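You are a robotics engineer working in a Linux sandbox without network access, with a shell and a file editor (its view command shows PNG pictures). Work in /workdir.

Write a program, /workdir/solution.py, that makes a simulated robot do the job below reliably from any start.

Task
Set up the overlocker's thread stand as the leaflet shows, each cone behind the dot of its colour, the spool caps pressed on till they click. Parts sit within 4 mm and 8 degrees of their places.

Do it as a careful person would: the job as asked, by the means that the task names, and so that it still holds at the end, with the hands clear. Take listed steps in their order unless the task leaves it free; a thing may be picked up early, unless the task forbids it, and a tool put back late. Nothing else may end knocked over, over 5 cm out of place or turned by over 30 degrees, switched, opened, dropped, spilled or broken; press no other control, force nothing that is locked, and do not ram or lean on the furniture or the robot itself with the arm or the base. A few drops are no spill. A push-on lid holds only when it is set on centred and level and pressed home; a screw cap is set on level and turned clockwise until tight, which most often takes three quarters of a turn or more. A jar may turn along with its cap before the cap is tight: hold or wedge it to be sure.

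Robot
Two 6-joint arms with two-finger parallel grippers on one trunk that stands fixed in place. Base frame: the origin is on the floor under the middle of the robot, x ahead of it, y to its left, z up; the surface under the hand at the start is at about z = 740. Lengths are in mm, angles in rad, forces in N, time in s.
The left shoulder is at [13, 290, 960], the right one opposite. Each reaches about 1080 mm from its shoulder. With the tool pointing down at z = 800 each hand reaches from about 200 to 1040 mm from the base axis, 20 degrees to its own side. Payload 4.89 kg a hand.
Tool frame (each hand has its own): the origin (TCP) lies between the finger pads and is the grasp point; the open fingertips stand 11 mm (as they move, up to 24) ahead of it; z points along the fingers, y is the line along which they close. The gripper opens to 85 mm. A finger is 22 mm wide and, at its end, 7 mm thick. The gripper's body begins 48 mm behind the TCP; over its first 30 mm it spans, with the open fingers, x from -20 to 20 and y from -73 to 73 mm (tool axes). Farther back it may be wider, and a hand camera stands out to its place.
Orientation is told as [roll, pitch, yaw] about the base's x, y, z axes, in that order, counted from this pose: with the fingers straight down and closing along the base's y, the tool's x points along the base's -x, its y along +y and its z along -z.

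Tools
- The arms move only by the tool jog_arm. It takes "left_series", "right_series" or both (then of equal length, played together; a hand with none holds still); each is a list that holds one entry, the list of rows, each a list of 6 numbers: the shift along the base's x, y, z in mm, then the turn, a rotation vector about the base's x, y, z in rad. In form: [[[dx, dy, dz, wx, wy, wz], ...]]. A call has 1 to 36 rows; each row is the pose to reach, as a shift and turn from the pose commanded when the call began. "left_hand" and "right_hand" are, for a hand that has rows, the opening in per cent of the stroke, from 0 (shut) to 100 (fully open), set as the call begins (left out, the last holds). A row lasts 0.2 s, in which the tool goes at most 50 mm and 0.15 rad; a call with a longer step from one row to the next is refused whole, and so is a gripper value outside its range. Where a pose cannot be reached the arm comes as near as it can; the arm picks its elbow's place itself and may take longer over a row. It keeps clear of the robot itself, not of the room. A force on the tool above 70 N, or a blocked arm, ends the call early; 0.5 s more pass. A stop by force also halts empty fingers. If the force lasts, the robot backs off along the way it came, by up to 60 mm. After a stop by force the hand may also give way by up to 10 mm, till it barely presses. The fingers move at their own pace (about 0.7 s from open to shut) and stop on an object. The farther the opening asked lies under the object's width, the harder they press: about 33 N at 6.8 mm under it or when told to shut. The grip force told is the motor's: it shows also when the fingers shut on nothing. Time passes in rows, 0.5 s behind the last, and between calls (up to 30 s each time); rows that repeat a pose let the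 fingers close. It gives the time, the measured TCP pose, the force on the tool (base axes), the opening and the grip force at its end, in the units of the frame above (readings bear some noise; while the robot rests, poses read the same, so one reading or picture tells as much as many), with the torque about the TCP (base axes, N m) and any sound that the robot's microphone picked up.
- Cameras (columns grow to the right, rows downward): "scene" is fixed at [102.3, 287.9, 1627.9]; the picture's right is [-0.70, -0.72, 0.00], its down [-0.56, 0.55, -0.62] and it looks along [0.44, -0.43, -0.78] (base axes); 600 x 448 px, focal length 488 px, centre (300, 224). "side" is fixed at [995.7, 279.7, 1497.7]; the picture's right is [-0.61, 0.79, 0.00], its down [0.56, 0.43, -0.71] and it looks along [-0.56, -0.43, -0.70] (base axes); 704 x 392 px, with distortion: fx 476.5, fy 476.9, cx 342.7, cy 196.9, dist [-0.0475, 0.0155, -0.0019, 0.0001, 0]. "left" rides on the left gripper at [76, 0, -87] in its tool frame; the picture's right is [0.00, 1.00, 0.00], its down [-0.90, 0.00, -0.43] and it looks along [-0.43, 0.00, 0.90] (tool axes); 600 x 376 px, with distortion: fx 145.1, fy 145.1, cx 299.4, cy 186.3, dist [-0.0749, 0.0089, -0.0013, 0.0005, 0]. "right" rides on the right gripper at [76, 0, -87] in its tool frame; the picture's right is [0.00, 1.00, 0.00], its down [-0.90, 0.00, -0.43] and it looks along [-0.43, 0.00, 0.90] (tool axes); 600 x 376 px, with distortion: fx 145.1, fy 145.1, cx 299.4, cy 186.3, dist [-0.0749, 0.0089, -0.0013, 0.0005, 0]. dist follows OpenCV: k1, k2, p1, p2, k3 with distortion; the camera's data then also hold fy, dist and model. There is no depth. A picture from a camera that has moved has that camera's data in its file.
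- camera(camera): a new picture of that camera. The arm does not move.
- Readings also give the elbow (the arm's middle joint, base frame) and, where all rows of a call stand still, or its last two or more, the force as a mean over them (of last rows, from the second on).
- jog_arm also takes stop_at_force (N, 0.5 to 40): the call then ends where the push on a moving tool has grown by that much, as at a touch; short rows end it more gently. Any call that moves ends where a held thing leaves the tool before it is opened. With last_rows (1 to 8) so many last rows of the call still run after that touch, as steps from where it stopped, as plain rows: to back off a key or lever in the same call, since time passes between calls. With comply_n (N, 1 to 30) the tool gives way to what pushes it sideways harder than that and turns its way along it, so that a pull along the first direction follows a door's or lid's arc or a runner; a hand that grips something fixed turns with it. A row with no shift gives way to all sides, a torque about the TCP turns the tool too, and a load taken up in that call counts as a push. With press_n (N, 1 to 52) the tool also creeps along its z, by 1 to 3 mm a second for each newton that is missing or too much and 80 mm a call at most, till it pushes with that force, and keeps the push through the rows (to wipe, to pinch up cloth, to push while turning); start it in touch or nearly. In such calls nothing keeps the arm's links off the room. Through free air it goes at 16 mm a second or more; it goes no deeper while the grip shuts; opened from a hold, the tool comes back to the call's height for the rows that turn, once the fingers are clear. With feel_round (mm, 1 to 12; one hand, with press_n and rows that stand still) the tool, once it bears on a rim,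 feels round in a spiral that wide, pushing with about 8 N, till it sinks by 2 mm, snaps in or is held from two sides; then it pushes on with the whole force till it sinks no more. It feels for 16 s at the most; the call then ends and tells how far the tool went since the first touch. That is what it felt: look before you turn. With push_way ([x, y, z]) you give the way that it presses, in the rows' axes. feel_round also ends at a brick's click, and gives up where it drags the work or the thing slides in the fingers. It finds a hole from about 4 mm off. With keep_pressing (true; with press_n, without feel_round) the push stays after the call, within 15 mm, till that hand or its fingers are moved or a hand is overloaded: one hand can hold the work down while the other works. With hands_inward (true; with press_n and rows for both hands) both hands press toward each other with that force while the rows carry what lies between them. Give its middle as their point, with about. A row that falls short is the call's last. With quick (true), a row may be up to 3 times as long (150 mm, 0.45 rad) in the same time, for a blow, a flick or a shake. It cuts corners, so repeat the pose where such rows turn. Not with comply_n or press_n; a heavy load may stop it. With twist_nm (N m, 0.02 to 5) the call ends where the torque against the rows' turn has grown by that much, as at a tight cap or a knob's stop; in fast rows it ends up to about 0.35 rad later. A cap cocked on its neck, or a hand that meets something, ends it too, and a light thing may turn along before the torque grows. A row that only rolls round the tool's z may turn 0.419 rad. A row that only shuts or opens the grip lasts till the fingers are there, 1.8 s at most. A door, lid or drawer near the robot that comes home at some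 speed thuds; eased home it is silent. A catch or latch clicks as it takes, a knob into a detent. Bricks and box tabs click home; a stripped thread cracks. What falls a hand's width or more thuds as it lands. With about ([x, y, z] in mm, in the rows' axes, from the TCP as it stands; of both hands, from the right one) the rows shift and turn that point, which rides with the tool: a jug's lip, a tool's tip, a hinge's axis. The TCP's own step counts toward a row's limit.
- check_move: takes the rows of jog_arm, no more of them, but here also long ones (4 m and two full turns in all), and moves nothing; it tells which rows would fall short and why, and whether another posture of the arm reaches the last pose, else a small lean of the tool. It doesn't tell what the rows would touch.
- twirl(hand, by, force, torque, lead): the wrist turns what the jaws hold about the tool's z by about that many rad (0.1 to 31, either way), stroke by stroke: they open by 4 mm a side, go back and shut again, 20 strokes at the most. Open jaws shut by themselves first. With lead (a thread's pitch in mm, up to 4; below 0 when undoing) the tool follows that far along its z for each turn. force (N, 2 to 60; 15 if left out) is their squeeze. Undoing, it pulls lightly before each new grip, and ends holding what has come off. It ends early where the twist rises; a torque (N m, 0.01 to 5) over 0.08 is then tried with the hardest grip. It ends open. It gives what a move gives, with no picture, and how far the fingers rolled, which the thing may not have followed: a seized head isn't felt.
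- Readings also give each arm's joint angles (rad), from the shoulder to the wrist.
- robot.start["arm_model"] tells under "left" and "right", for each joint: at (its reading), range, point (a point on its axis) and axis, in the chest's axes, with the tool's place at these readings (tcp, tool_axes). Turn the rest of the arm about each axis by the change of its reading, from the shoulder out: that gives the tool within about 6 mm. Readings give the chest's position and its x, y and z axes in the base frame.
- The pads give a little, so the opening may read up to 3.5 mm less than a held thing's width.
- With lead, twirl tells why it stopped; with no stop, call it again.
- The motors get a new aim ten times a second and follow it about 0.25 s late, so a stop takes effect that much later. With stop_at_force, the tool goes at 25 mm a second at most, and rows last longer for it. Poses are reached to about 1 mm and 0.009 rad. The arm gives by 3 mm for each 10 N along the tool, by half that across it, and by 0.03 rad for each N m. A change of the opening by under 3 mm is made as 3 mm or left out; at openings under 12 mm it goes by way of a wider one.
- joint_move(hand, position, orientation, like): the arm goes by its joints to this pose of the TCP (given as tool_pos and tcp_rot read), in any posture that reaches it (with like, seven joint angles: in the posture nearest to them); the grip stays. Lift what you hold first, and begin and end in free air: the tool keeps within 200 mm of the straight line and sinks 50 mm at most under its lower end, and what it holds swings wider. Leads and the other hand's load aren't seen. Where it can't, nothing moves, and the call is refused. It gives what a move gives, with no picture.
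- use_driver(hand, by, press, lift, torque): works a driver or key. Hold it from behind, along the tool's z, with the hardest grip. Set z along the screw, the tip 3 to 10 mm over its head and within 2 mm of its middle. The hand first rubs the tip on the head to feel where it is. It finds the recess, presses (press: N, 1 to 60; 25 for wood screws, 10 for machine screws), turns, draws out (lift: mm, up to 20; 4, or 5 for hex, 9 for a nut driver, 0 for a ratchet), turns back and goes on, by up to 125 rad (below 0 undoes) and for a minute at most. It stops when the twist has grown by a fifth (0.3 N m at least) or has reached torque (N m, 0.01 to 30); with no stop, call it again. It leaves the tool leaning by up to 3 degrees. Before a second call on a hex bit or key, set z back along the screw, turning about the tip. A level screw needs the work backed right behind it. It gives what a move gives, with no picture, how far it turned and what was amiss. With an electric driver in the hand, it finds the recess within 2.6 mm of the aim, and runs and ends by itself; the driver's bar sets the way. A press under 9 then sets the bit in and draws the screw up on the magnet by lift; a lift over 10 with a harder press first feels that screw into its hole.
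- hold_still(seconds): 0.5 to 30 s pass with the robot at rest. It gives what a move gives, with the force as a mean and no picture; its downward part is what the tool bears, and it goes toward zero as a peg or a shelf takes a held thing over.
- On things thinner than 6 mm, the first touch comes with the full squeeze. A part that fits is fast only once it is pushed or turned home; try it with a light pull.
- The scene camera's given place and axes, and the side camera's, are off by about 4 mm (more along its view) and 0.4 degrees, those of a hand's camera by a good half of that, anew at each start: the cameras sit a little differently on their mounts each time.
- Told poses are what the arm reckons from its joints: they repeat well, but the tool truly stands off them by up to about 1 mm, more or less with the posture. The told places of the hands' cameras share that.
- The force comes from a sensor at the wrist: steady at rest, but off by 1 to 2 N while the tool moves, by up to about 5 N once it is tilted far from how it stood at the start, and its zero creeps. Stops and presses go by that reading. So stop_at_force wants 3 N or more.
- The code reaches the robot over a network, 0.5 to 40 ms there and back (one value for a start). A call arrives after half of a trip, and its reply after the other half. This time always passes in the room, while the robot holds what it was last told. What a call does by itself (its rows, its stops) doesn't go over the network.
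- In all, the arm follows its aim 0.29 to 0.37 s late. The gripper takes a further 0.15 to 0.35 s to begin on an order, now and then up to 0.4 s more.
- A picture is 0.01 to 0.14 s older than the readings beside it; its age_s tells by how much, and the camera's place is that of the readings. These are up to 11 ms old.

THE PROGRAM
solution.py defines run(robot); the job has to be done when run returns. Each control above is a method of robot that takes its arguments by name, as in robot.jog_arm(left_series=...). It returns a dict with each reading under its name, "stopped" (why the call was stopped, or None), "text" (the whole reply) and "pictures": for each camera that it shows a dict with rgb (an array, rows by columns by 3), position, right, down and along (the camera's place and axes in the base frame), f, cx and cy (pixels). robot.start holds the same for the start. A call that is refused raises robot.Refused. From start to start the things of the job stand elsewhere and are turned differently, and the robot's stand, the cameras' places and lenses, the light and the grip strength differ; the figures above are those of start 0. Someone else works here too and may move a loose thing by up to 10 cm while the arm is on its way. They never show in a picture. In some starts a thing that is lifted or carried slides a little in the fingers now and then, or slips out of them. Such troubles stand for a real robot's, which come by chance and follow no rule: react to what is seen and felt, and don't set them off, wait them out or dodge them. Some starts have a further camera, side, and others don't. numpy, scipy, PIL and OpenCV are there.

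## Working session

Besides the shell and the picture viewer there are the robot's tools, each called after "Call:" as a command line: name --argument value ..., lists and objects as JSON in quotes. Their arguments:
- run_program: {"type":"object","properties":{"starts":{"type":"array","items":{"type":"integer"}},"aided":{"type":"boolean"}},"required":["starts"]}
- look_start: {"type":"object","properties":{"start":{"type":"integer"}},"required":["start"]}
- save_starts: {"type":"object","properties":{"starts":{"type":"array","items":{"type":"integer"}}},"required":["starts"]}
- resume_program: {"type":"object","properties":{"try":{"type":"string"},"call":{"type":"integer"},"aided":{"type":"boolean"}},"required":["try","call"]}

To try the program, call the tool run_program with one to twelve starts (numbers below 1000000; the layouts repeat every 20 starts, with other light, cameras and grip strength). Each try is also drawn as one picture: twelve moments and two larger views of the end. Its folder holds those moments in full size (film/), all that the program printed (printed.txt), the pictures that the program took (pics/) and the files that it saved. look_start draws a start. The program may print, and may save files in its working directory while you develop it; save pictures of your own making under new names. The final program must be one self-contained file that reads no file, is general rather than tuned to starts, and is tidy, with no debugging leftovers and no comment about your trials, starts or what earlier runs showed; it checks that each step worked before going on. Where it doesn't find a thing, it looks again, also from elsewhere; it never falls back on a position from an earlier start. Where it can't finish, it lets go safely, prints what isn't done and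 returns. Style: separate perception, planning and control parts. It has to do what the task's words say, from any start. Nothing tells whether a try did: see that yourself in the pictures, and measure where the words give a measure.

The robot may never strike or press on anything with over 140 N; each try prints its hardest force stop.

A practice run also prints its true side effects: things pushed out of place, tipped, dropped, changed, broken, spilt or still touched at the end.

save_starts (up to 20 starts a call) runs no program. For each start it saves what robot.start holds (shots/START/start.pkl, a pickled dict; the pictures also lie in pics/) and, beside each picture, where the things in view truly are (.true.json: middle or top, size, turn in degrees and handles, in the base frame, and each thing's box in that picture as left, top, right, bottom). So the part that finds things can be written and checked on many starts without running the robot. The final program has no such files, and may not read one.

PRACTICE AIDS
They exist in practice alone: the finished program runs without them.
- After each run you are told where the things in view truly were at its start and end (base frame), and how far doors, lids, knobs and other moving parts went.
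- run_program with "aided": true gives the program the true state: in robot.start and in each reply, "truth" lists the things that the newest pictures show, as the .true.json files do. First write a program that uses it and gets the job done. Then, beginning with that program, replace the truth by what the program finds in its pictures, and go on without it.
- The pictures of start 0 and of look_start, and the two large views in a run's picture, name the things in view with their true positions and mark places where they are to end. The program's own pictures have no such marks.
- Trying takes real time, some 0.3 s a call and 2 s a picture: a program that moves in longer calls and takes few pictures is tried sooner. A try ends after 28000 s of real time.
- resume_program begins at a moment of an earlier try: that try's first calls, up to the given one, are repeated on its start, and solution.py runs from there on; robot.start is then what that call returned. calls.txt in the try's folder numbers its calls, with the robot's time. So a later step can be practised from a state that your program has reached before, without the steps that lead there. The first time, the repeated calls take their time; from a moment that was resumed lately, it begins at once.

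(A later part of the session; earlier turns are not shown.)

```bash
cd /workdir && cat src/a_geometry.py
```

```text
"""Sets up an overlocker's thread stand with a two-armed robot.

The order is the leaflet's: spindles, cone holders, cones, spool caps, mast, thread guide.
Lengths are in mm, angles in rad, forces in N.

  Geometry    poses and the shapes of the parts and of the hand
  Perception  finds the shapes in the hand cameras' pictures and measures their poses
  Planning    chooses grips and paths
  Control     moves the arms, by sight and by touch
  Job         the steps of the leaflet, their checks and the ways out of mishaps
"""
import collections
import contextlib
import copy
import functools
import itertools
import re
from dataclasses import dataclass

import cv2
import numpy as np
from scipy.ndimage import maximum_filter1d
from scipy.spatial import cKDTree
from scipy.spatial.transform import Rotation

# ======================================================================================
# Geometry
# ======================================================================================

X, Y, Z = np.eye(3)


def unit(v):
    return v / np.maximum(np.linalg.norm(v, axis=-1, keepdims=True), 1e-9)


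def turn(vector):
    return Rotation.from_rotvec(vector).as_matrix()


def turn_between(a, b):
    """The shortest turn that takes the direction a to the direction b."""
    axis = np.cross(a, b)
    if np.linalg.norm(axis) < 1e-6:
        axis = np.cross(a, X if abs(a[0]) < 0.9 else Y)
    return turn(unit(axis) * angle_between(a, b))


def angle_between(a, b):
    return float(np.arccos(np.clip(a @ b, -1, 1)))


def wrap(angle):
    return (angle + np.pi) % (2 * np.pi) - np.pi


class Pose:
    """A position p and a rotation matrix R."""

    def __init__(self, p=(0, 0, 0), R=np.eye(3)):
        self.p = np.array(p, float)
        self.R = np.array(R, float)

    def __mul__(self, other):
        return Pose(self.apply(other.p), self.R @ other.R)

    def apply(self, points):
        return np.asarray(points) @ self.R.T + self.p

    def local(self, points):
        return (np.asarray(points) - self.p) @ self.R

    def inverse(self):
        return Pose(-self.p @ self.R, self.R.T)

    def shifted(self, shift):
        return Pose(self.p + shift, self.R)

    def at_height(self, z):
        return Pose([self.p[0], self.p[1], z], self.R)

    def turn_to(self, other):
        return Rotation.from_matrix(other.R @ self.R.T).as_rotvec()

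    def toward(self, other, share):
        return Pose(self.p + share * (other.p - self.p), turn(share * self.turn_to(other)) @ self.R)

    @property
    def axis(self):
        return self.R[:, 2]

    @property
    def yaw(self):
        return float(np.arctan2(self.R[1, 0], self.R[0, 0]))


def line(a, b, step):
    """Evenly spread points between a and b, and the direction at each."""
    a, b = np.asarray(a, float), np.asarray(b, float)
    count = max(1, round(np.linalg.norm(b - a) / step))
    shares = (np.arange(count) + 0.5) / count
    return a + shares[:, None] * (b - a), np.tile(unit(b - a), (count, 1))


def ring(radius, height, count):
    """Evenly spread points on a circle round the z axis, and the direction at each."""
    angles = np.arange(count) * 2 * np.pi / count
    cos, sin = np.cos(angles), np.sin(angles)
    return (np.c_[radius * cos, radius * sin, np.full(count, height)],
            np.c_[-sin, cos, np.zeros(count)])


def stacked(pieces):
    """Joins a list of equally built tuples of arrays into one such tuple."""
    return tuple(np.concatenate(column) for column in zip(*pieces))


class Lathe:
    """A solid turned round the z axis.

    The profile runs outward along the bottom, up the outside and back in, as rows of
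    (radius, height, whether that corner shows as an edge, material up to the next corner).
    """
    CELL = 0.2

    def __init__(self, profile):
        corners = np.array([row[:2] for row in profile], float)
        self.faces = [(a, b, unit(np.array([b[1] - a[1], a[0] - b[0]])), row[3])
                      for a, b, row in zip(corners, np.roll(corners, -1, 0), profile)]
        self.rings = stacked([self._ring(row, self.faces[i - 1], self.faces[i])
                              for i, row in enumerate(profile)])
        radius, height = corners.max(0)
        self.low, self.high = np.array([-radius, -radius, 0]), np.array([radius, radius, height])
        section = np.zeros((int(height / self.CELL) + 12, int(radius / self.CELL) + 12), np.uint8)
        cv2.fillPoly(section, [np.round(corners / self.CELL + [0, 5]).astype(np.int32)], 1)
        self.section = cv2.erode(section, np.ones((5, 5), np.uint8)) > 0

    @staticmethod
    def _ring(corner, *faces):
        """A corner's points, their directions, its sharpness and the normals of the faces that meet there."""
        radius, height, sharp, _ = corner
        points, ways = ring(radius, height, int(12 + 1.5 * radius))
        normals = [out * np.cross(ways, Z) + up * Z for _, _, (out, up), _ in faces]
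        return points, ways, np.full(len(points), sharp), np.stack(normals, 1)

    def contains(self, points):
        rows, columns = self.section.shape
        column = (np.hypot(points[..., 0], points[..., 1]) / self.CELL + 0.5).astype(int)
        row = (points[..., 2] / self.CELL + 5.5).astype(int)
        return self.section[np.clip(row, 0, rows - 1), np.minimum(column, columns - 1)]

    def edges(self, eye):
        points, ways, sharp, normals = self.rings
        facing = (normals * (eye - points)[:, None]).sum(2) > 0
        shows = sharp | ((facing[:, 0] != facing[:, 1]) & (np.hypot(points[:, 0], points[:, 1]) > 6))
        found = [(points[shows], ways[shows])]
        distance, bearing = np.hypot(eye[0], eye[1]), np.arctan2(eye[1], eye[0])
        for (r0, h0), (r1, h1), (out, up), _ in self.faces:
            if out < 0.3 or abs(h1 - h0) < 4:
                continue
            cos = (out * r0 - up * (eye[2] - h0)) / (out * distance + 1e-9)
            if abs(cos) < 1:
                for angle in bearing + np.arccos(cos) * np.array([-1, 1]):
                    way = np.array([np.cos(angle), np.sin(angle), 0])
                    found.append(line(r0 * way + h0 * Z, r1 * way + h1 * Z, 3))
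        return stacked(found)

    def patches(self):
        for a, b, (out, up), material in self.faces:
            if material:
                for radius, height in line(a, b, 12)[0]:
                    points = ring(radius, height, 10)[0]
                    normals = out * unit(points * [1, 1, 0]) + up * Z
                    yield points, normals, np.full(len(points), material)


class Block:
    """A box along the axes."""

    def __init__(self, low, high, material=None, step=7):
        self.low, self.high = np.minimum(low, high) * 1.0, np.maximum(low, high) * 1.0
        self.material = material
        self.corners = np.array(list(itertools.product(*zip(self.low, self.high))))
        self.creases = stacked([line(a, b, min(step, np.linalg.norm(b - a) / 2))
                                for a, b in itertools.combinations(self.corners, 2)
                                if np.count_nonzero(a != b) == 1])

    def contains(self, points, margin=-0.3):
        return np.all((points > self.low - margin) & (points < self.high + margin), axis=-1)

    def edges(self, eye):
        return self.creases

    def patches(self):
        if not self.material:
            return
        for axis, side in itertools.product(range(3), (-1, 1)):
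            ticks = [line([a], [b], 25)[0][:, 0] for a, b in zip(self.low, self.high)]
            ticks[axis] = [self.high[axis] if side > 0 else self.low[axis]]
            points = np.array(list(itertools.product(*ticks)))
            yield (points, np.tile(side * np.eye(3)[axis], (len(points), 1)),
                   np.full(len(points), self.material))


class Wire(Block):
    """A box that takes up room but is too thin to show."""

    def edges(self, eye):
        return np.zeros((0, 3)), np.zeros((0, 3))


class Mark:
    """A round or square outline without bulk that faces up: a dot, a hole's mouth, an eye."""

    def __init__(self, middle, radius, material=None, square=False):
        self.low = self.high = np.array(middle, float)
        self.material = material
        if square:
            corners = radius * np.array([X + Y, Y - X, -X - Y, X - Y])
            points, ways = stacked([line(a, b, 3) for a, b in zip(corners, np.roll(corners, 1, 0))])
        else:
            points, ways = ring(radius, 0, 12)
        self.creases = points + middle, ways

    def contains(self, points):
        return np.zeros(points.shape[:-1], bool)

    def edges(self, eye):
        return self.creases

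    def patches(self):
        if self.material:
            points = self.low + 0.7 * (self.creases[0][::2] - self.low)
            yield points, np.tile(Z, (len(points), 1)), np.full(len(points), self.material)


class Shape:
    """The form of a thing. Its origin is the middle of its foot as it stands upright."""

    def __init__(self, name, solids, handling=None, step=3.0):
        self.name, self.solids, self.handling = name, solids, handling
        self.round = isinstance(solids[0], Lathe)
        self.low = np.min([solid.low for solid in solids], axis=0)
        self.high = np.max([solid.high for solid in solids], axis=0)
        self.height = self.high[2]
        self.middle = self.height / 2 * Z
        patches = [patch for solid in solids for patch in solid.patches()]
        self.patches = stacked(patches) if patches else None
        self.skin = self._skin(step)
        self.bulk = np.concatenate([self.skin * [share, share, 1] for share in
                                    ((1, 0.65, 0.3) if self.round and self.high[0] > 10 else (1,))])
        self.radius = np.linalg.norm(self.skin - self.middle, axis=1).max()

    def contains(self, points):
        inside = np.zeros(points.shape[:-1], bool)
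        near = np.all((points > self.low) & (points < self.high), axis=-1)
        inside[near] = np.any([solid.contains(points[near]) for solid in self.solids], axis=0)
        return inside

    def encloses(self, points):
        """Which points lie within the shape's box or, of a round one, its cylinder."""
        inside = np.all((points > self.low - 1) & (points < self.high + 1), axis=-1)
        if self.round:
            inside &= np.hypot(points[:, 0], points[:, 1]) < self.high[0] + 1
        return inside

    def edges(self, eye):
        """Points on the edges and outlines that an eye there may see, with their directions."""
        return stacked([solid.edges(eye) for solid in self.solids])

    def _skin(self, step):
        """Points spread over the surface."""
        points = []
        for solid in self.solids:
            if isinstance(solid, Lathe):
                for a, b, _, _ in solid.faces:
                    points += [ring(r, h, int(2 * r) + 1)[0] for r, h in [a, *line(a, b, step)[0]]]
            elif isinstance(solid, Block):
                ticks = [np.linspace(a, b, int((b - a) / step) + 2)
                         for a, b in zip(solid.low, solid.high)]
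                grid = np.stack(np.meshgrid(*ticks), -1).reshape(-1, 3)
                points.append(grid[~solid.contains(grid)])
            else:
                points.append(solid.creases[0])
        return np.concatenate(points)


@dataclass(frozen=True)
class Handling:
    """How a part is held, and how it behaves when it is let go."""
    lowest: float           # from above, the fingers come down to this height over its foot
    width: float            # what lies between the pads then
    waist: float            # from the side or from below it is held at this height
    girth: float            # what lies between the pads then
    spare: float            # the jaws open this much wider
    rests: tuple = ()       # the angles from upright at which it can lie
    rights: tuple = ()      # the angles from which it settles upright on the table
    symmetry: int = 24      # so many spins about its axis leave it the same
    sides: tuple = (0,)     # the different ways in which the jaws may close across it


COLOURS = ("blue", "red", "green", "yellow")
SLOTS = (-96, -32, 32, 96)  # the places along the base's y; the dots lie toward its -x
SPINDLE_X, DOT_X, MAST_X = -8, -42, 36
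BASE_HEIGHT, HOLE_DEPTH, MAT_THICKNESS = 24, 18, 9
RACK_HOLES = (-90, -45, 0, 45, 90)


def cone_shape(colour):
    return Shape(colour + " cone", [Lathe([
        (19, 0, True, "pale"), (22.6, 0, True, None), (22.6, 3, True, None), (18.5, 3, False, None),
        (19.9, 5, True, None), (20.5, 8, False, colour), (19, 56, False, colour),
        (14.6, 61, True, None), (15, 66, True, "pale"), (11.5, 66, True, None)])],
        Handling(34, 39.5, 33, 40.5, 22, rests=(1.64, np.pi), rights=(0, 0.2)))


BASE = Shape("base", [
    Block((-52, -135, 0), (52, 135, BASE_HEIGHT), "white"), Mark((MAST_X, 0, BASE_HEIGHT), 5.3, square=True),
    *[Mark((SPINDLE_X, y, BASE_HEIGHT), 5.4) for y in SLOTS],
    *[Mark((DOT_X, y, BASE_HEIGHT), 6.5, "coloured") for y in SLOTS]])
MAT = Shape("mat", [Block((-160, -400, 0), (160, 400, MAT_THICKNESS), "brown")], step=20)
RACK = Shape("rack", [Block((-18, -108, 0), (18, 108, 16), "metal"),
                      *[Mark((0, y, 16), 5.5) for y in RACK_HOLES]])
SPINDLE = Shape("spindle", [Lathe([     # the shaft's flanks mirror what it lies on, so it looks slim
    (0, 0, False, None), (5, 0, False, None), (4.2, 0.1, True, "steel"), (4.2, 83.9, False, None),
    (5, 84, True, "dark"), (5, 96, True, "dark"), (0, 96, False, None)])],
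    Handling(57, 10, 48, 10, 17, rests=(np.pi / 2,)))
HOLDER = Shape("cone holder", [Lathe([
    (5.3, 0, True, "grey"), (22, 0, True, None), (22, 4, True, "grey"), (10.8, 4, True, "grey"),
    (10.8, 17, False, "grey"), (8.5, 26, True, None), (5.3, 26, True, None)])],
    Handling(7, 21.6, 2, 44, 22, rests=(2.12, np.pi), rights=(0, 0.3, 0.6)))
CONES = {colour: cone_shape(colour) for colour in COLOURS}
CAP = Shape("spool cap", [Lathe([
    (6.3, 0, True, "dark"), (8.3, 0, False, "dark"), (11.6, 6.5, False, "dark"), (16, 6.5, True, None),
    (16, 9.5, False, "dark"), (9.5, 9.5, True, "dark"), (9.2, 22, False, "dark"), (0, 22, False, None),
    (0, 14, False, None), (5.2, 14, False, None)])],
    Handling(11.5, 20, 8.5, 32, 22, rests=(0.77, 2.03, np.pi), rights=(0, 0.35)))
MAST = Shape("mast", [Block((-5, -5, 0), (5, 5, 150), "steel", step=4)],
             Handling(112, 10, 75, 10, 17, rests=(np.pi / 2,), symmetry=4))
RODS = (SPINDLE, MAST)
GUIDE = Shape("thread guide", [
    Block((-11, -11, 0), (11, 11, 20), "white", step=4), Block((-6, -104, 0), (6, 104, 12), "white"),
    *[Wire((-38, y - 1, 3), (-6, y + 1, 5)) for y in SLOTS],
    *[Mark((SPINDLE_X - MAST_X, y, 4), 5.5, "coloured") for y in SLOTS]],
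    Handling(3, 22, 10, 22, 24, rights=(0,), symmetry=1, sides=(-np.pi / 2, np.pi / 2)))

DOWN = np.diag([-1.0, 1.0, -1.0])   # the tool's axes: fingers down, closing along the base's y
CAMERA = np.array([76.0, 0, -87])   # in the tool frame


def fingertip_depth(gap):
    """How far the fingertips stand ahead of the TCP; they swing on links 57 mm long."""
    return 24 - 57 + np.sqrt(57 ** 2 - (gap / 2 - 5.4) ** 2)


def hand_blocks(gap):
    """The fingers, their links and the palm, in the tool frame."""
    tip, half = fingertip_depth(gap), gap / 2
    blocks = [((-20, -40, -50), (20, 40, -85))]
    for side in (-1, 1):
        blocks += [((-11, side * half, tip), (11, side * (half + 7.5), tip - 8)),
                   ((-11, side * half, tip - 7), (11, side * (half + 14), tip - 40)),
                   ((-20, side * (half - 1), tip - 38), (20, side * (half + 20), -80)),
                   ((-14, side * (half + 10), tip - 40), (14, side * (half + 36), tip - 60)),
                   ((-20, side * 20, -48), (20, side * (0.3 * gap + 55), -85))]
    return [Block(low, high) for low, high in blocks]


@functools.lru_cache(maxsize=None)
def hand_skin(gap):
    """Points all over the hand, its camera and its wrist, in the tool frame."""
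    behind = [Block((-42, -42, -76), (42, 42, -170)), Block((52, -23, -74), (106, 23, -122)),
              Block((-58, -58, -170), (58, 58, -290))]
    return np.r_[Shape("fingers", hand_blocks(gap), step=7).skin, Shape("wrist", behind, step=12).skin]


def resting(shape, angle, yaw, level):
    """The shape tipped over by the angle and lying on that level, its middle over the origin."""
    rotation = turn(yaw * Z) @ turn(angle * Y)
    return Pose(np.r_[-(rotation @ shape.middle)[:2], level - (shape.skin @ rotation[2]).min()], rotation)
```

```bash
cd /workdir && cat src/b_view.py
```

```text
# ======================================================================================
# Perception
# ======================================================================================

# A tint is (log(red / green), log(blue / green)) once the picture's white is 1.
# Colours: the direction of the tint, how far it may differ, and the least length of the tint.
HUES = {"blue": (1.8, 0.7, 0.11), "red": (0.0, 0.31, 0.17), "green": (-2.25, 0.65, 0.1),
        "yellow": (-1.22, 0.34, 0.17)}
# Other materials: the ranges of the brightness and of the tint.
MATERIALS = {
    "brown": ((0.15, 0.8), (0.11, 0.27), (-0.22, -0.04)),
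    "dark": ((0.0, 0.49), (-0.1, 0.1), (-0.1, 0.1)),
    "grey": ((0.2, 0.85), (-0.14, 0.05), (-0.01, 0.14)),
    "metal": ((0.2, 2.0), (-0.1, 0.11), (-0.1, 0.1)),
    "pale": ((0.3, 2.0), (-0.15, 0.18), (-0.22, 0.15)),
    "white": ((0.5, 2.0), (-0.08, 0.1), (-0.1, 0.08)),
}


@dataclass(eq=False)
class Thing:
    shape: Shape
    pose: Pose
    score: float = 0.0
    setbacks: tuple = ()    # for each failure to pick it up, the tool's pose then, if any

    @property
    def centre(self):
        return self.pose.apply(self.shape.middle)

    @property
    def top(self):
        return self.pose.apply(self.shape.height * Z)

    @property
    def tilt(self):
        return angle_between(self.pose.axis, Z)

    @property
    def plausible(self):
        return self.score > (0.26 if self.shape in RODS else 0.35)

    def skin(self):
        return self.pose.apply(self.shape.skin)

    def bulk(self):
        """Points on the thing and in its hollow."""
        return self.pose.apply(self.shape.bulk)

    def laid(self, angle, level):
        """The thing put on that level at that angle from upright; an upright rod keeps its top's place."""
        axis = self.pose.axis
        if angle:
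            pose = resting(self.shape, angle, np.arctan2(axis[1], axis[0]), level)
            return Thing(self.shape, pose.shifted(self.centre * [1, 1, 0]))
        x, y, _ = self.top if self.shape in RODS else self.centre
        return Thing(self.shape, Pose([x, y, level], turn_between(axis, Z) @ self.pose.R))

    def distance(self, other):
        return float(np.linalg.norm(self.centre - other.centre))

    def gap_to(self, other):
        """How near the two come, seen from above."""
        return float(cKDTree(self.skin()[:, :2]).query(other.skin()[::5, :2])[0].min())

    def overlaps(self, other):
        """Whether a good part of one lies within the other, which two real things cannot do."""
        if self.distance(other) > self.shape.radius + other.shape.radius:
            return False
        share = 0.25 if self.shape is other.shape else 0.5
        return any(a.shape.encloses(a.pose.local(b.pose.apply(b.shape.skin[::7]))).mean() > share
                   for a, b in ((self, other), (other, self)))


def white_of(rgb):
    """The colour of white things: the less reddish half of the picture's bright pixels."""
    pixels = rgb[::4, ::4].reshape(-1, 3) + 1
    pixels = pixels[pixels.max(1) <= max(250, np.percentile(pixels.max(1), 50))]
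    pixels = pixels[pixels.sum(1) >= np.percentile(pixels.sum(1), 65)]
    warmth = pixels[:, 0] / pixels[:, 2]
    return np.median(pixels[warmth <= np.median(warmth)], axis=0)


def sample(image, pixels):
    """The image's values at an array of (column, row) places; zero outside of it, and 1 for a full byte."""
    flat = pixels.reshape(-1, 2).astype(np.float32)
    padded = np.pad(flat, ((0, 1000 - len(flat) % 1000), (0, 0))).reshape(-1, 1000, 2)
    values = cv2.remap(image, padded, None, cv2.INTER_LINEAR).reshape(-1, *image.shape[2:])[:len(flat)]
    values = values.reshape(pixels.shape[:-1] + image.shape[2:])
    return values / np.float32(255) if image.dtype == np.uint8 else values


def as_bytes(shares):
    return np.uint8(255 * shares)


class View:
    """One picture of a hand camera, with the camera's pose and the hand that is in the way."""

    def __init__(self, picture, tool, gap, mount=Pose()):
        axes = np.array([picture["right"], picture["down"], picture["along"]], float).T
        self.told = Pose(picture["position"], Rotation.from_matrix(axes).as_matrix())
        self.camera = self.told * mount
        self.tool, self.hand = tool, hand_blocks(gap)
        self.focal = np.float32([picture["f"], picture.get("fy", picture["f"])])
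        self.middle = np.float32([picture["cx"], picture["cy"]])
        self.distortion = [float(k) for k in picture.get("dist", np.zeros(5))]
        rgb = np.asarray(picture["rgb"], np.float32)
        balanced = rgb / white_of(rgb)
        image = np.where(rgb > 249, balanced.max(2, keepdims=True), balanced)   # burnt out is not tinted
        self._prepare_edges(image)
        self._prepare_materials(image)
        self._prepare_clear_area()

    def _prepare_edges(self, image):
        """Maps the colour gradient, and its doubled direction faded out where it is weak."""
        smooth = cv2.GaussianBlur(image, (0, 0), 0.6)
        dx = cv2.Scharr(smooth, cv2.CV_32F, 1, 0) / 32
        dy = cv2.Scharr(smooth, cv2.CV_32F, 0, 1) / 32
        self.gradient = dx, dy
        self.level = smooth.mean(2) + 0.1
        xx, yy, xy = ((a * b).sum(2) / self.level ** 2 for a, b in ((dx, dx), (dy, dy), (dx, dy)))
        self.noise = 0.03 + float(np.median(np.sqrt(xx + yy)))
        self.direction = np.dstack([xx - yy, 2 * xy]) / (xx + yy + self.noise ** 2)[..., None]
        self.kept = np.full(self.level.shape, 255, np.uint8)    # where edges are not rubbed out

    def _prepare_materials(self, image):
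        smooth = cv2.GaussianBlur(image, (0, 0), 0.8)
        logs = np.log(smooth + 0.03)
        self.tint = logs[..., ::2] - logs[..., 1:2]
        features = np.dstack([smooth.mean(2), self.tint])
        self.maps = {name: cv2.inRange(features, *np.transpose(ranges)) for name, ranges in MATERIALS.items()}
        hue, strength = np.arctan2(self.tint[..., 1], self.tint[..., 0]), np.linalg.norm(self.tint, axis=2)
        for colour, (usual, leeway, least) in HUES.items():
            self.maps[colour] = as_bytes((np.abs(hue - usual) < leeway) & (strength > least))
        self.maps["coloured"] = np.max([self.maps[colour] for colour in COLOURS], axis=0)
        self.maps["steel"] = self.maps["metal"] | (self.maps["brown"] & 178)    # it may mirror the mat
        self.maps["edge"] = as_bytes(np.linalg.norm(self.direction, axis=2) ** 2)

    def _prepare_clear_area(self):
        self.clear = np.zeros(self.level.shape, np.uint8)
        self.clear[3:-3, 3:-3] = 255
        self.framed = self.clear.copy()
        for block in self.hand:
            pixels = self.project(self.tool.apply(np.r_[block.corners, block.creases[0]]))
            cv2.fillConvexPoly(self.clear, cv2.convexHull(pixels.round().astype(np.int32)), 0)
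        self.clear = cv2.erode(self.clear, np.ones((5, 5), np.uint8))

    def without(self, things):
        """The same view with the edges of those things rubbed out."""
        view = copy.copy(self)
        view.kept = self.kept.copy()
        for thing in things:
            points, normals = self.outline(thing, [other for other in things if other is not thing])
            pixels, along = self.project(points), 3 * normals[:, ::-1] * [-1, 1]
            strokes = np.stack([pixels - along, pixels + along], 1)
            cv2.polylines(view.kept, strokes.round().astype(np.int32), False, 0, 2)
        view.direction = self.direction * (view.kept[..., None] > 0)
        view.maps = {**self.maps, "edge": self.maps["edge"] & view.kept}
        return view

    def project(self, points):
        inside = self.camera.local(points).astype(np.float32)
        depth = np.maximum(inside[..., 2], 1)
        x, y = inside[..., 0] / depth, inside[..., 1] / depth
        k1, k2, p1, p2, k3 = self.distortion
        r2 = np.minimum(x * x + y * y, 9)
        radial = 1 + r2 * (k1 + r2 * (k2 + r2 * k3))
        return np.stack([x * radial + 2 * p1 * x * y + p2 * (r2 + 2 * x * x),
                         y * radial + 2 * p2 * x * y + p1 * (r2 + 2 * y * y)],
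                        -1) * self.focal + self.middle

    def sees(self, points, things):
        """Which points are in the picture and hidden neither by the hand nor by the things."""
        pixels = self.project(points)
        seen = sample(self.framed, pixels) > 0.99
        rays = self.camera.p - points
        lengths = np.linalg.norm(rays, axis=1, keepdims=True)
        rays = rays / lengths
        beside_hand = sample(self.clear, pixels) > 0.99
        beyond_hand = self.tool.local(points)[:, 2] > 30
        seen &= beside_hand | ~beyond_hand
        steps = np.r_[1:30:1.5, 30:210:3.0]
        trails = points[:, None] + np.minimum(steps, lengths - 30)[..., None] * rays[:, None]
        for thing in things:
            offsets = thing.centre - points
            along = np.maximum(np.einsum("ij,ij->i", offsets, rays), 0)
            test = seen & (np.einsum("ij,ij->i", offsets, offsets) - along ** 2 < thing.shape.radius ** 2)
            if test.any():
                seen[test] = ~thing.shape.contains(thing.pose.local(trails[test])).any(1)
        test = seen & ~beside_hand
        for block in self.hand if test.any() else ():
            seen[test] &= ~block.contains(self.tool.local(trails[test]), margin=1.0).any(1)
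        return seen

    def outline(self, thing, others):
        """The thing's visible edge points, and the edges' normals there in the picture."""
        points, ways = thing.shape.edges(thing.pose.local(self.camera.p))
        points, ways = thing.pose.apply(points), ways @ thing.pose.R.T
        seen = self.sees(points, [thing, *others])
        points, ways = points[seen], ways[seen]
        along = unit(self.project(points + ways) - self.project(points - ways))
        return points, along[:, ::-1] * [-1, 1]

    def faces(self, thing, others):
        """Points on the thing's visible faces, and their materials."""
        points, normals, materials = thing.shape.patches
        points, normals = thing.pose.apply(points), normals @ thing.pose.R.T
        seen = (unit(self.camera.p - points) * normals).sum(1) > 0.25
        seen[seen] = self.sees(points[seen], [thing, *others])
        return points[seen], materials[seen]

    def match(self, points, normals, reach):
        """How far along each normal the picture's edge lies, in pixels, and how distinct it is."""
        offsets = np.arange(-reach - 0.25, reach + 0.3, 0.25)
        pixels = self.project(points)[:, None] + offsets[:, None] * normals[:, None]
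        across = sum(sample(d, pixels) * normals[:, None, i, None] for i, d in enumerate(self.gradient))
        strength = np.linalg.norm(across, axis=2)
        strength = cv2.GaussianBlur(strength, (5, 1), 1.5) / sample(self.level, pixels).mean(1)[:, None]
        before, here, after = strength[:, :-2], strength[:, 1:-1], strength[:, 2:]
        merit = (here >= before) * (here > after) * np.sqrt(here) * np.exp(-(offsets[1:-1] / reach) ** 2)
        best = np.arange(len(points)), merit.argmax(1)
        bend = np.minimum(before[best] - 2 * here[best] + after[best], -1e-9)
        found = offsets[1:-1][best[1]] + 0.25 * np.clip((before - after)[best] / (2 * bend), -1, 1)
        return found, (merit[best] > 0) * here[best] ** 2 / (here[best] ** 2 + (2 * self.noise) ** 2)

    def slopes(self, points, normals):
        """How many pixels along its normal each point moves per mm along the base's axes."""
        moves = self.project(points[:, None] + np.eye(3)) - self.project(points[:, None] - np.eye(3))
        return (moves * normals[:, None]).sum(2) / 2


def rate(thing, views, others=(), shifts=np.zeros((1, 3))):
    """How well the pictures show the thing, from 0 to 1, for each of some small shifts of it."""
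    edges, weight, colours = [], 1e-9, {}
    for view in views:
        points, normals = view.outline(thing, others)
        doubled = np.c_[normals[:, 0] ** 2 - normals[:, 1] ** 2, 2 * normals.prod(1)]
        pixels = view.project(shifts[:, None] + points)
        edges.append((sample(view.direction, pixels) * doubled).sum(2))
        weight += (0.4 + 0.6 * sample(view.kept, pixels)).sum(1)
        points, materials = view.faces(thing, others)
        for name in set(materials):
            pixels = view.project(shifts[:, None] + points[materials == name])
            colours.setdefault(name, []).append(sample(view.maps[name], pixels))
    edges = np.hstack(edges)
    if edges.shape[1] < 15 or not colours:
        return np.zeros(len(shifts))
    shares = [(np.hstack(hits).sum(1) + 0.5) / (np.hstack(hits).shape[1] + 1) for hits in colours.values()]
    return edges.sum(1).clip(0) / weight * np.prod(shares, axis=0) ** (0.5 / len(shares))


def robust_step(slopes, misses, weights, state, spread, scale=2.0):
    """The least-squares change of the state that edge misses ask for; those beyond the scale count less.

    The state is the deviation from what was expected, the spread that expectation's sigma.
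    """
    step = np.zeros(len(state))
    for _ in range(5):
        trust = weights / (1 + ((misses - slopes @ step) / scale) ** 2) ** 2
        stiffness = slopes.T @ (trust[:, None] * slopes) + np.diag(spread ** -2.0)
        step = np.linalg.solve(stiffness, slopes.T @ (trust * misses) - state / spread ** 2)
        scale = max(0.7, 0.6 * scale)
    return step


def nudged(pose, change, pivot, axes):
    """The pose shifted and turned about the pivot by six numbers that count along the axes."""
    rotation = turn(axes @ change[3:])
    return Pose(pivot + rotation @ (pose.p - pivot) + axes @ change[:3], rotation @ pose.R)


def lever_slopes(slopes, points, pivot, axes):
    return np.c_[slopes @ axes, np.cross(points - pivot, slopes) @ axes]


def refine(thing, views, spread, others=(), axes=np.eye(3), pivot=None, reaches=(4, 3, 2, 1.5, 1.5)):
    """The thing with its edges laid on the pictures' edges.

    The spread tells how freely it may shift along the axes and turn about them.
    """
    pivot = thing.centre if pivot is None else pivot
    state, fitted = np.zeros(6), thing
    for reach in reaches:
        rows = []
        for view in views:
            points, normals = view.outline(fitted, others)
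            if len(points):
                slopes = lever_slopes(view.slopes(points, normals), points, pivot + axes @ state[:3], axes)
                rows.append((slopes, *view.match(points, normals, reach)))
        if not rows:
            break
        state += robust_step(*stacked(rows), state, np.array(spread, float))
        fitted = Thing(thing.shape, nudged(thing.pose, state, pivot, axes))
    return Thing(thing.shape, fitted.pose, float(rate(fitted, views, others)[0]))


def sighted(thing, view):
    """The thing as that view alone shows it, up to some 25 mm from where it is thought to be."""
    shifts = np.array(list(itertools.product(*[np.arange(-24, 25, 2)] * 2, (-8, 0, 8))))
    leading = shifts[np.argsort(-rate(thing, [view], (), shifts))[:5]]
    return max((refine(Thing(thing.shape, thing.pose.shifted(shift)), [view], (5, 5, 5, 0.005, 0.005, 0.05))
                for shift in leading), key=lambda fit: fit.score)


def calibrate(base, views):
    """Fits the base and the camera's mount to views from several sides; gives both.

    The first rounds make the views agree on where each shows the base, the later ones go by its edges.
    """
    spread = np.array([10, 10, 10, 0.004, 0.004, 0.1, 2, 2, 2, 0.004, 0.004, 0.004])
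    sightings = [view.camera.inverse() * sighted(base, view).pose for view in views]
    state, fitted, mount = np.zeros(12), base, Pose()
    for reach in (0, 0, 3, 2, 1.5, 1.5, 1.5):
        rows = []
        for view, sighting in zip(views, sightings):
            view.camera = view.told * mount
            points, normals = view.outline(fitted, ())
            slopes = view.slopes(points, normals)
            shown = view.project((view.camera * sighting * fitted.pose.inverse()).apply(points))
            rough = ((shown - view.project(points)) * normals).sum(1), np.ones(len(points))
            rows.append((np.c_[lever_slopes(slopes, points, fitted.centre, np.eye(3)),
                               -lever_slopes(slopes, points, view.camera.p, view.camera.R)],
                         *(view.match(points, normals, reach) if reach else rough)))
        state += robust_step(*stacked(rows), state, spread, 2 if reach else 30)
        fitted = Thing(base.shape, nudged(base.pose, state[:6], base.centre, np.eye(3)))
        mount = Pose(state[6:9], turn(state[9:]))
    fitted.score = min(float(rate(fitted, [view])[0]) for view in views)
    return fitted, mount


def probes_of(shape, stance):
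    """Points of the shape that show from above in that stance, by the map they should show on."""
    eye = stance.local(stance.apply(shape.middle) + [20, 30, 500])
    points, normals, materials = shape.patches
    upper = normals @ stance.R[2] > (-0.1 if shape in RODS and stance.axis[2] > 0.9 else 0.3)
    groups = {name: points[upper & (materials == name)] for name in set(materials[upper])}
    groups["edge"] = shape.edges(eye)[0]
    probes = {}
    for name, points in groups.items():
        trails = points[:, None] + np.arange(1, 40, 2.0)[:, None] * unit(eye - points)[:, None]
        points = points[~shape.contains(trails).any(1)]
        if len(points):
            probes[name] = stance.apply(points[::1 + len(points) // 30])
    return probes


def likely_poses(shape, views, stances, middle, reach, step, count):
    """A quick sweep over a grid for the poses that colours and edges suggest, a few at each place."""
    border = int(2 * shape.radius / step) + 2
    columns, rows = (np.broadcast_to(reach, 2) / step).astype(int)
    xs = middle[0] + step * np.arange(-columns - border, columns + border + 1)
    ys = middle[1] + step * np.arange(-rows - border, rows + border + 1)

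    @functools.lru_cache(maxsize=None)
    def layer(name, height):
        points = np.stack(np.meshgrid(xs, ys, [height], indexing="ij"), -1)[:, :, 0]
        shown = sum(sample(np.dstack([view.maps[name] & view.clear, view.clear]), view.project(points))
                    for view in views)
        return (shown[..., 0] + 0.03) / (shown[..., 1] + 0.1)

    found = []
    for index, stance in enumerate(stances):
        promise = 1.0
        for name, points in probes_of(shape, stance).items():
            cells = np.round(points / step).astype(int) + [border, border, 0]
            promise = promise * sum(layer(name, k * step)[i:i + 2 * columns + 1, j:j + 2 * rows + 1]
                                    for i, j, k in cells) / len(cells)
        i, j = np.nonzero(promise >= cv2.dilate(promise, np.ones((7, 7))))
        peaks = np.c_[promise[i, j], np.full(len(i), index), xs[i + border], ys[j + border]]
        found.append(peaks[np.argsort(-peaks[:, 0])[:count]])
    found = np.concatenate(found)
    poses, taken = [], collections.Counter()
    for _, index, x, y in found[np.argsort(-found[:, 0], kind="stable")]:
        pose = stances[int(index)].shifted([x, y, 0])
        place = (*pose.apply(shape.middle)[:2] // 40, round(2 * pose.axis[2]))
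        taken[place] += 1
        if taken[place] <= 7:
            poses.append(pose)
            if len(poses) == count:
                break
    return poses


def search(shape, views, stances, middle, reach, others=(), step=3.0, count=100):
    """Rough matches of the shape in any of the stances within reach of the middle, best first."""
    shifts = np.array(list(itertools.product(*[step * np.arange(-2, 2.1, 2 / 3)] * 2, [0])))
    found = []
    for pose in likely_poses(shape, views, stances, middle, reach, step, count):
        thing = Thing(shape, pose)
        if not any(thing.overlaps(other) for other in others):
            scores = rate(thing, views, others, shifts)
            found.append(Thing(shape, pose.shifted(shifts[scores.argmax()]), scores.max()))
    return sorted(found, key=lambda thing: -thing.score)
```

```bash
cd /workdir && cat src/c_scene.py
```

```text
TABLE_LEVEL = 740
SURE, PLAUSIBLE = 0.5, 0.36                 # ratings
LEVEL = (4, 4, 0.7, 0.002, 0.002, 0.05)     # the spread of a thing that stands on a known level
FREE = (5, 5, 4, 0.15, 0.15, 0.1)           # of one that may lean or lie
PIVOTING = (1, 1, 1, 0.05, 0.05, 0.03)      # of one that is held at one point
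PERCHED = (1, 1, 3, 0.05, 0.05, 0.02)       # and of one that sits on a rod


def all_round(count):
    return np.arange(count) * 2 * np.pi / count


def best_distinct(candidates, polish, count, threshold):
    """Polishes the leading candidates and keeps the best that are different things."""
    leading = []
    for candidate in candidates:
        if len(leading) < 2 * count + 6 and not any(
                candidate.distance(other) < 8 and angle_between(candidate.pose.axis, other.pose.axis) < 0.3
                for other in leading):
            leading.append(candidate)
    kept = []
    for thing in sorted(map(polish, leading), key=lambda thing: -thing.score):
        if thing.score > threshold and not any(thing.overlaps(other) for other in kept):
            kept.append(thing)
    return kept[:count]


def cut_short(thing, views, others):
    """The match, rated down if it is a lying rod that is only a piece of some longer edge."""
    if thing.shape not in RODS or abs(thing.pose.axis[2]) > 0.9:
        return thing
    along = 0.6 * thing.shape.height * thing.pose.axis
    beyond = rate(thing, views, others, np.array([along, -along])).max()
    return Thing(thing.shape, thing.pose, thing.score - 2 * max(0, beyond - 0.6 * thing.score))


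def find_base(view, middle, reach):
    stances = [resting(BASE, 0, yaw, TABLE_LEVEL + MAT_THICKNESS) for yaw in all_round(120)]
    found = best_distinct(search(BASE, [view], stances, middle, reach, step=4),
                          lambda base: refine(base, [view], (5, 5, 5, 0.002, 0.002, 0.05)), 1, SURE)
    return found[0] if found else None


def find_pushed(thing, views, riders):
    """The pose of a base or rack that was pushed along with the things on it, or None."""
    def polish(candidate):
        motion = candidate.pose * thing.pose.inverse()
        return refine(candidate, views, LEVEL, [Thing(rider.shape, motion * rider.pose) for rider in riders])

    stances = [resting(thing.shape, 0, thing.pose.yaw + swing, thing.pose.p[2])
               for swing in np.arange(-0.8, 0.8, 0.05)]
    found = best_distinct(search(thing.shape, views, stances, thing.pose.p[:2], 160, step=4), polish, 1, SURE)
    return found[0].pose if found else None


def read_dots(base, views):
    """The colours of the base's dots, in the order of its slots."""
    dots = base.pose.apply([ring(3, BASE_HEIGHT, 8)[0] + [DOT_X, y, 0] for y in SLOTS])
    tints = sum(sample(view.tint * (view.clear[..., None] > 0), view.project(dots)).sum(1) for view in views)
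    hues = np.arctan2(tints[:, 1], tints[:, 0])
    return max(itertools.permutations(COLOURS),
               key=lambda order: sum(np.cos(hue - HUES[colour][0]) for hue, colour in zip(hues, order)))


def end_for_end(rod):
    return Thing(rod.shape, Pose(rod.top, rod.pose.R @ turn(np.pi * X)), rod.score)


def tip_first(spindle, views, others):
    """A fallen spindle, taken so that its tip is the darker end."""
    shade = []
    for rod in (spindle, end_for_end(spindle)):
        points = rod.pose.apply(line(86 * Z, 94 * Z, 2)[0])
        levels = np.concatenate([sample(view.level, view.project(points))[view.sees(points, others)]
                                 for view in views])
        shade.append(levels.mean() if len(levels) > 3 else np.nan)
    return end_for_end(spindle) if shade[1] < 0.85 * shade[0] else spindle


def in_hole(rod, foot, wide, views, others):
    """Measures a rod whose foot is in a hole; in a wide one it may lean against the rim."""
    straight = turn_between(rod.pose.axis, Z) @ rod.pose.R
    start = rod.laid(0, foot[2]) if rod.pose.axis[2] > 0.99 else Thing(rod.shape, Pose(foot, straight))
    upright = refine(start, views, LEVEL, others)
    if upright.score > 0.65 or not wide:
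        return upright
    poses = [Pose(foot, turn(0.19 * turn(way * Z) @ X) @ straight) for way in all_round(12)]
    leaning = max((refine(Thing(rod.shape, pose), views, PIVOTING, others, pivot=foot, reaches=(5, 3, 2))
                   for pose in poses), key=lambda fit: fit.score)
    clearly = leaning.score > max(upright.score + 0.1, PLAUSIBLE) and leaning.pose.axis[2] < 0.99
    return leaning if clearly else upright


class Scene:
    """What is known to be on the table."""

    def __init__(self, base):
        self.base, self.mat, self.rack = base, None, None
        self.level = base.pose.p[2]             # the top of the mat
        self.home = base.pose.p.copy()
        self.leaflet_x = self.home[0] + 115     # the leaflet leans back from no nearer than this
        self.loose = []
        self.fitted = []                        # (shape, pose on the base)
        self.phantoms = []                      # matches that turned out to be nothing

    def stand(self, pose=None):
        """The base and the parts fitted on it."""
        pose = pose or self.base.pose
        return [Thing(self.base.shape, pose), *[Thing(shape, pose * seat) for shape, seat in self.fitted]]

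    def things(self, but=None):
        return [thing for thing in (*self.stand(), self.rack, *self.loose) if thing not in (None, but)]

    @property
    def table(self):
        return self.level - MAT_THICKNESS

    def levels(self):
        return self.level, self.table, self.level + BASE_HEIGHT

    def ground(self, points):
        """The height of the table, mat, rack or base under each point."""
        heights = np.full(len(points), self.table if self.mat else self.level)
        for thing in filter(None, (self.mat, self.rack, self.base)):
            over = np.all(np.abs(thing.pose.local(points)[:, :2]) < thing.shape.high[:2], axis=1)
            heights[over] = thing.pose.p[2] + thing.shape.height
        return heights

    def settle(self, thing, views, others, seats=()):
        """Measures a loose thing; it is taken to rest squarely unless it clearly leans on something."""
        shape = thing.shape
        if shape in RODS and thing.pose.axis[2] > 0.96:
            for hole in (*seats, *self.rack_holes()):
                if np.linalg.norm((hole.p - thing.pose.p)[:2]) < 7:
                    return in_hole(thing, hole.p, hole not in seats, views, others)
            if thing.pose.axis[2] > 0.99:
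                return refine(thing.laid(0, self.ground(thing.pose.p[None])[0]), views, LEVEL, others)
        free = self.out_of_base(refine(thing, views, FREE, others))
        free.score -= 0.15 * (not self.leans(free, others))
        angle, skin = free.tilt, free.skin()
        rest = min((0, *shape.handling.rests) if shape.handling else (0,), key=lambda rest: abs(rest - angle))
        if abs(rest - angle) > 0.35:
            return free
        levels = [*np.unique(self.ground(skin)), *[seat.p[2] for seat in seats if rest == 0]]
        level = min(levels, key=lambda z: abs(z - skin[:, 2].min()))
        square = self.out_of_base(refine(free.laid(rest, level), views, LEVEL, others, reaches=(3, 2, 1.5)))
        return square if square.score > free.score - 0.04 else free

    def out_of_base(self, thing):
        """The match shifted out of the base's flank or, if it lies deep within the base, rated down."""
        points = self.base.pose.local(thing.skin())
        sunk = points[np.all(np.abs(points) < BASE.high - 5 * Z, axis=1)]
        if len(sunk) == 0:
            return thing
        ways = np.array([X, -X, Y, -Y])
        depths = np.abs(ways) @ BASE.high - (sunk @ ways.T).min(0)
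        if depths.min() > 6:
            return Thing(thing.shape, thing.pose, thing.score - 0.3)
        shift = depths.min() * self.base.pose.R @ ways[depths.argmin()]
        return Thing(thing.shape, thing.pose.shifted(shift), thing.score)

    def leans(self, thing, others):
        """Whether the thing lies across an edge or against another thing, and is not sunk in the ground."""
        skin = thing.skin()[::3]
        heights = skin[:, 2] - self.ground(skin)
        if thing.pose.axis[2] < 0.98 and (heights < -2.5).mean() > 0.08:
            return False
        if np.ptp(skin[:, 2] - heights) > 5 and heights.min() < 3:
            return True
        return any(other.shape.encloses(other.pose.local(skin - drop * Z)).any()
                   for other in others if other not in (self.base, self.rack) for drop in (0, 3))

    def find(self, shape, views, stances, count, step=3.0):
        """Up to so many things of that shape that are not known yet."""
        others = self.things()
        candidates = search(shape, views, stances, self.home[:2] - [60, 0], (240, 620), others, step)
        return best_distinct(candidates, lambda thing: self.settle(thing, views, others), count,
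                             0.42 if shape.round else PLAUSIBLE)

    def standing(self, shape, yaws=(0,)):
        return [resting(shape, 0, yaw, self.level) for yaw in yaws]

    def find_rack(self, views):
        """Finds the rack and the rods in it; tells whether it did."""
        self.rack, self.loose = None, []
        for self.rack in self.find(RACK, views, self.standing(RACK, all_round(90)[:45]), 1, step=4):
            self.loose = self.rods_in_rack(views)
        return self.rack is not None

    def find_mat(self, views):
        stances = [resting(MAT, 0, yaw, self.table) for yaw in np.arange(-0.2, 0.21, 0.02)]
        fits = [refine(match, views, (4, 4, 0.1, 0.0002, 0.0002, 0.02), self.things())
                for match in search(MAT, views, stances, self.home[:2], 150, step=4, count=6)]
        self.mat = max(fits, key=lambda mat: mat.score)
        self.leaflet_x = self.mat.skin()[:, 0].max() + 20

    def take_stock(self, views):
        """Finds the rack, the mat and the parts that stand on it or half off its edge."""
        self.find_rack(views)
        self.find_mat(views)
        for shape in CONES.values():
            self.loose += self.find(shape, views, self.standing(shape), 1)
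        self.loose += self.find(GUIDE, views, self.standing(GUIDE, all_round(120)), 1)
        for shape in (HOLDER, CAP):
            astride = [resting(shape, 0.33, yaw, self.table) for yaw in all_round(4)]
            beside = resting(shape, 0, 0, self.table)
            self.loose += self.find(shape, views, [*self.standing(shape), *astride, beside], 4)

    def rods_in_rack(self, views):
        others = self.things()
        pairs = [[refine(Thing(shape, hole), views, (1, 1, 0.7, 0.002, 0.002, 0.01), others, reaches=(2, 1.5))
                  for shape in RODS] for hole in self.rack_holes()]
        tallest = max(pairs, key=lambda pair: pair[1].score - pair[0].score)
        return [pair[1] if pair is tallest else pair[0] for pair in pairs]

    def rack_holes(self):
        return [self.rack.pose * Pose((0, y, 0)) for y in RACK_HOLES] if self.rack else []

    def postures(self, shape):
        """The ways in which a part may have come to rest, over the origin."""
        angles = [(0, yaw) for yaw in all_round(1 if shape.round else 120)]
        for angle in shape.handling.rests:
            angles += [(angle, yaw) for yaw in all_round(1 if angle == np.pi else int(24 + shape.radius))]
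        stances = [resting(shape, angle, yaw, level) for angle, yaw in angles for level in self.levels()]
        if shape in RODS:
            stances += [resting(shape, np.pi / 2 + slope, yaw, self.level)
                        for slope in (-0.6, -0.4, -0.2, 0.2, 0.4, 0.6) for yaw in all_round(72)]
        return stances

    def perches(self, seats):
        """Poses in the seats, part way down to them and on top of the stand's rods."""
        tops = [thing.top for thing in self.stand() if thing.shape in RODS]
        return [*seats, *[seat.shifted(height * Z) for seat in seats for height in (12, 24)],
                *[Pose(top - depth * Z, self.base.pose.R) for top in tops for depth in (0, 7)]]

    def judge(self, match, views, bare, others, seats):
        """The match settled, and rated by the bare views, which lack the edges of the known things."""
        thing = cut_short(self.settle(match, bare, others, seats), bare, others)
        if thing.shape is CAP and any(np.linalg.norm(thing.pose.p - seat.p) < 8 for seat in seats):
            fit = refine(thing, views, PERCHED, others)     # a cap shares its outline with its cone's rim
            return Thing(CAP, fit.pose, (fit.score + thing.score) / 2)
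        return thing

    def find_strays(self, shape, views, middle, reach, seats):
        """The best matches for a part that may stand, lie, lean or sit in any of the seats."""
        others = self.things()
        bare = [view.without([self.mat, *others]) for view in views]
        near, far = np.clip([middle[0] - reach[0], middle[0] + reach[0]], *self.mat.pose.p[0] + [-200, 215])
        found = search(shape, bare, self.postures(shape), ((near + far) / 2, middle[1]),
                       ((far - near) / 2, reach[1]), others, count=320)
        if shape in RODS:
            found += [self.settle(Thing(shape, hole), bare, others, seats)
                      for hole in (*seats, *self.rack_holes())]
        else:
            found += [refine(Thing(shape, perch), bare, PERCHED, others) for perch in self.perches(seats)]
        found.sort(key=lambda thing: -thing.score)

        def polish(match):
            thing = self.judge(match, views, bare, others, seats)
            thing.score -= 0.15 * sum(map(thing.overlaps, self.phantoms))
            return thing

        return [thing for thing in best_distinct(found, polish, 4, 0.15)
                if not any(map(thing.overlaps, self.loose))]

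    def examine(self, part, views, seats):
        """The part in the posture that close views from several sides agree on best."""
        shape, others = part.shape, self.things(but=part)
        bare = [view.without([self.mat, *others]) for view in views]
        rotations = [part.pose.R, part.pose.R @ turn(np.pi * (Z if shape is GUIDE else X))]
        if shape not in (SPINDLE, MAST, GUIDE):
            rotations += [turn(yaw * Z) @ turn(angle * Y) for angle in (0, 0.5, *shape.handling.rests)
                          for yaw in all_round(12 if 0 < angle < np.pi else 1)]
        waist = shape.handling.waist * Z
        fits = [refine(Thing(shape, Pose(part.pose.apply(waist) - rotation @ waist, rotation)),
                       bare, FREE, others, reaches=(5, 3, 2)) for rotation in rotations]
        fits.sort(key=lambda thing: -thing.score)
        best = max((self.judge(fit, views, bare, others, seats) for fit in (part, *fits[:8])),
                   key=lambda thing: thing.score)
        return tip_first(best, bare, others) if shape is SPINDLE and abs(best.pose.axis[2]) < 0.9 else best

    def follow_base(self, views, load=None):
        """Measures the base anew; tells whether it was found about where it was."""
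        others = [*self.things()[1:], *filter(None, [load])]
        base = refine(self.base, views, (2, 2, 0.3, 0.001, 0.001, 0.01), others)
        if base.score < PLAUSIBLE or base.distance(self.base) > 4:
            return False
        self.base = base
        return True

    def find_pushed_base(self, views):
        pose = find_pushed(self.base, views, self.stand()[1:])
        self.base.pose = pose or self.base.pose
        return pose is not None

    def find_pushed_rack(self, views):
        rods = [thing for thing in self.loose
                if any(np.linalg.norm(thing.pose.p - hole.p) < 6 for hole in self.rack_holes())]
        pose = self.rack and find_pushed(self.rack, views, rods)
        if pose:
            motion = pose * self.rack.pose.inverse()
            for thing in (self.rack, *rods):
                thing.pose = motion * thing.pose


def measure_load(view, load, others):
    """The held part as the picture shows it; it may have slid down, which does not show on a rod."""
    shape = load.shape
    slides = np.zeros(1) if shape in RODS else np.arange(-2, shape.height - shape.handling.lowest)
    scores = rate(load, [view], others, -slides[:, None] * Z) - 0.005 * np.abs(slides)
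    slid = Thing(shape, load.pose.shifted(-slides[scores.argmax()] * Z))
    closing = view.tool.R[:, 1]
    across = unit(np.cross(closing, Z))
    pitch = 0.005 if angle_between(view.tool.axis, -Z) < 0.5 else 0.03
    fitted = refine(slid, [view], (0.4, 0.15, 1.5, 0.002, pitch, 0.002), others,
                    np.c_[across, closing, np.cross(across, closing)], view.tool.apply(12 * Z), (3, 2, 1.5))
    return fitted if fitted.score > 0.3 else load
```

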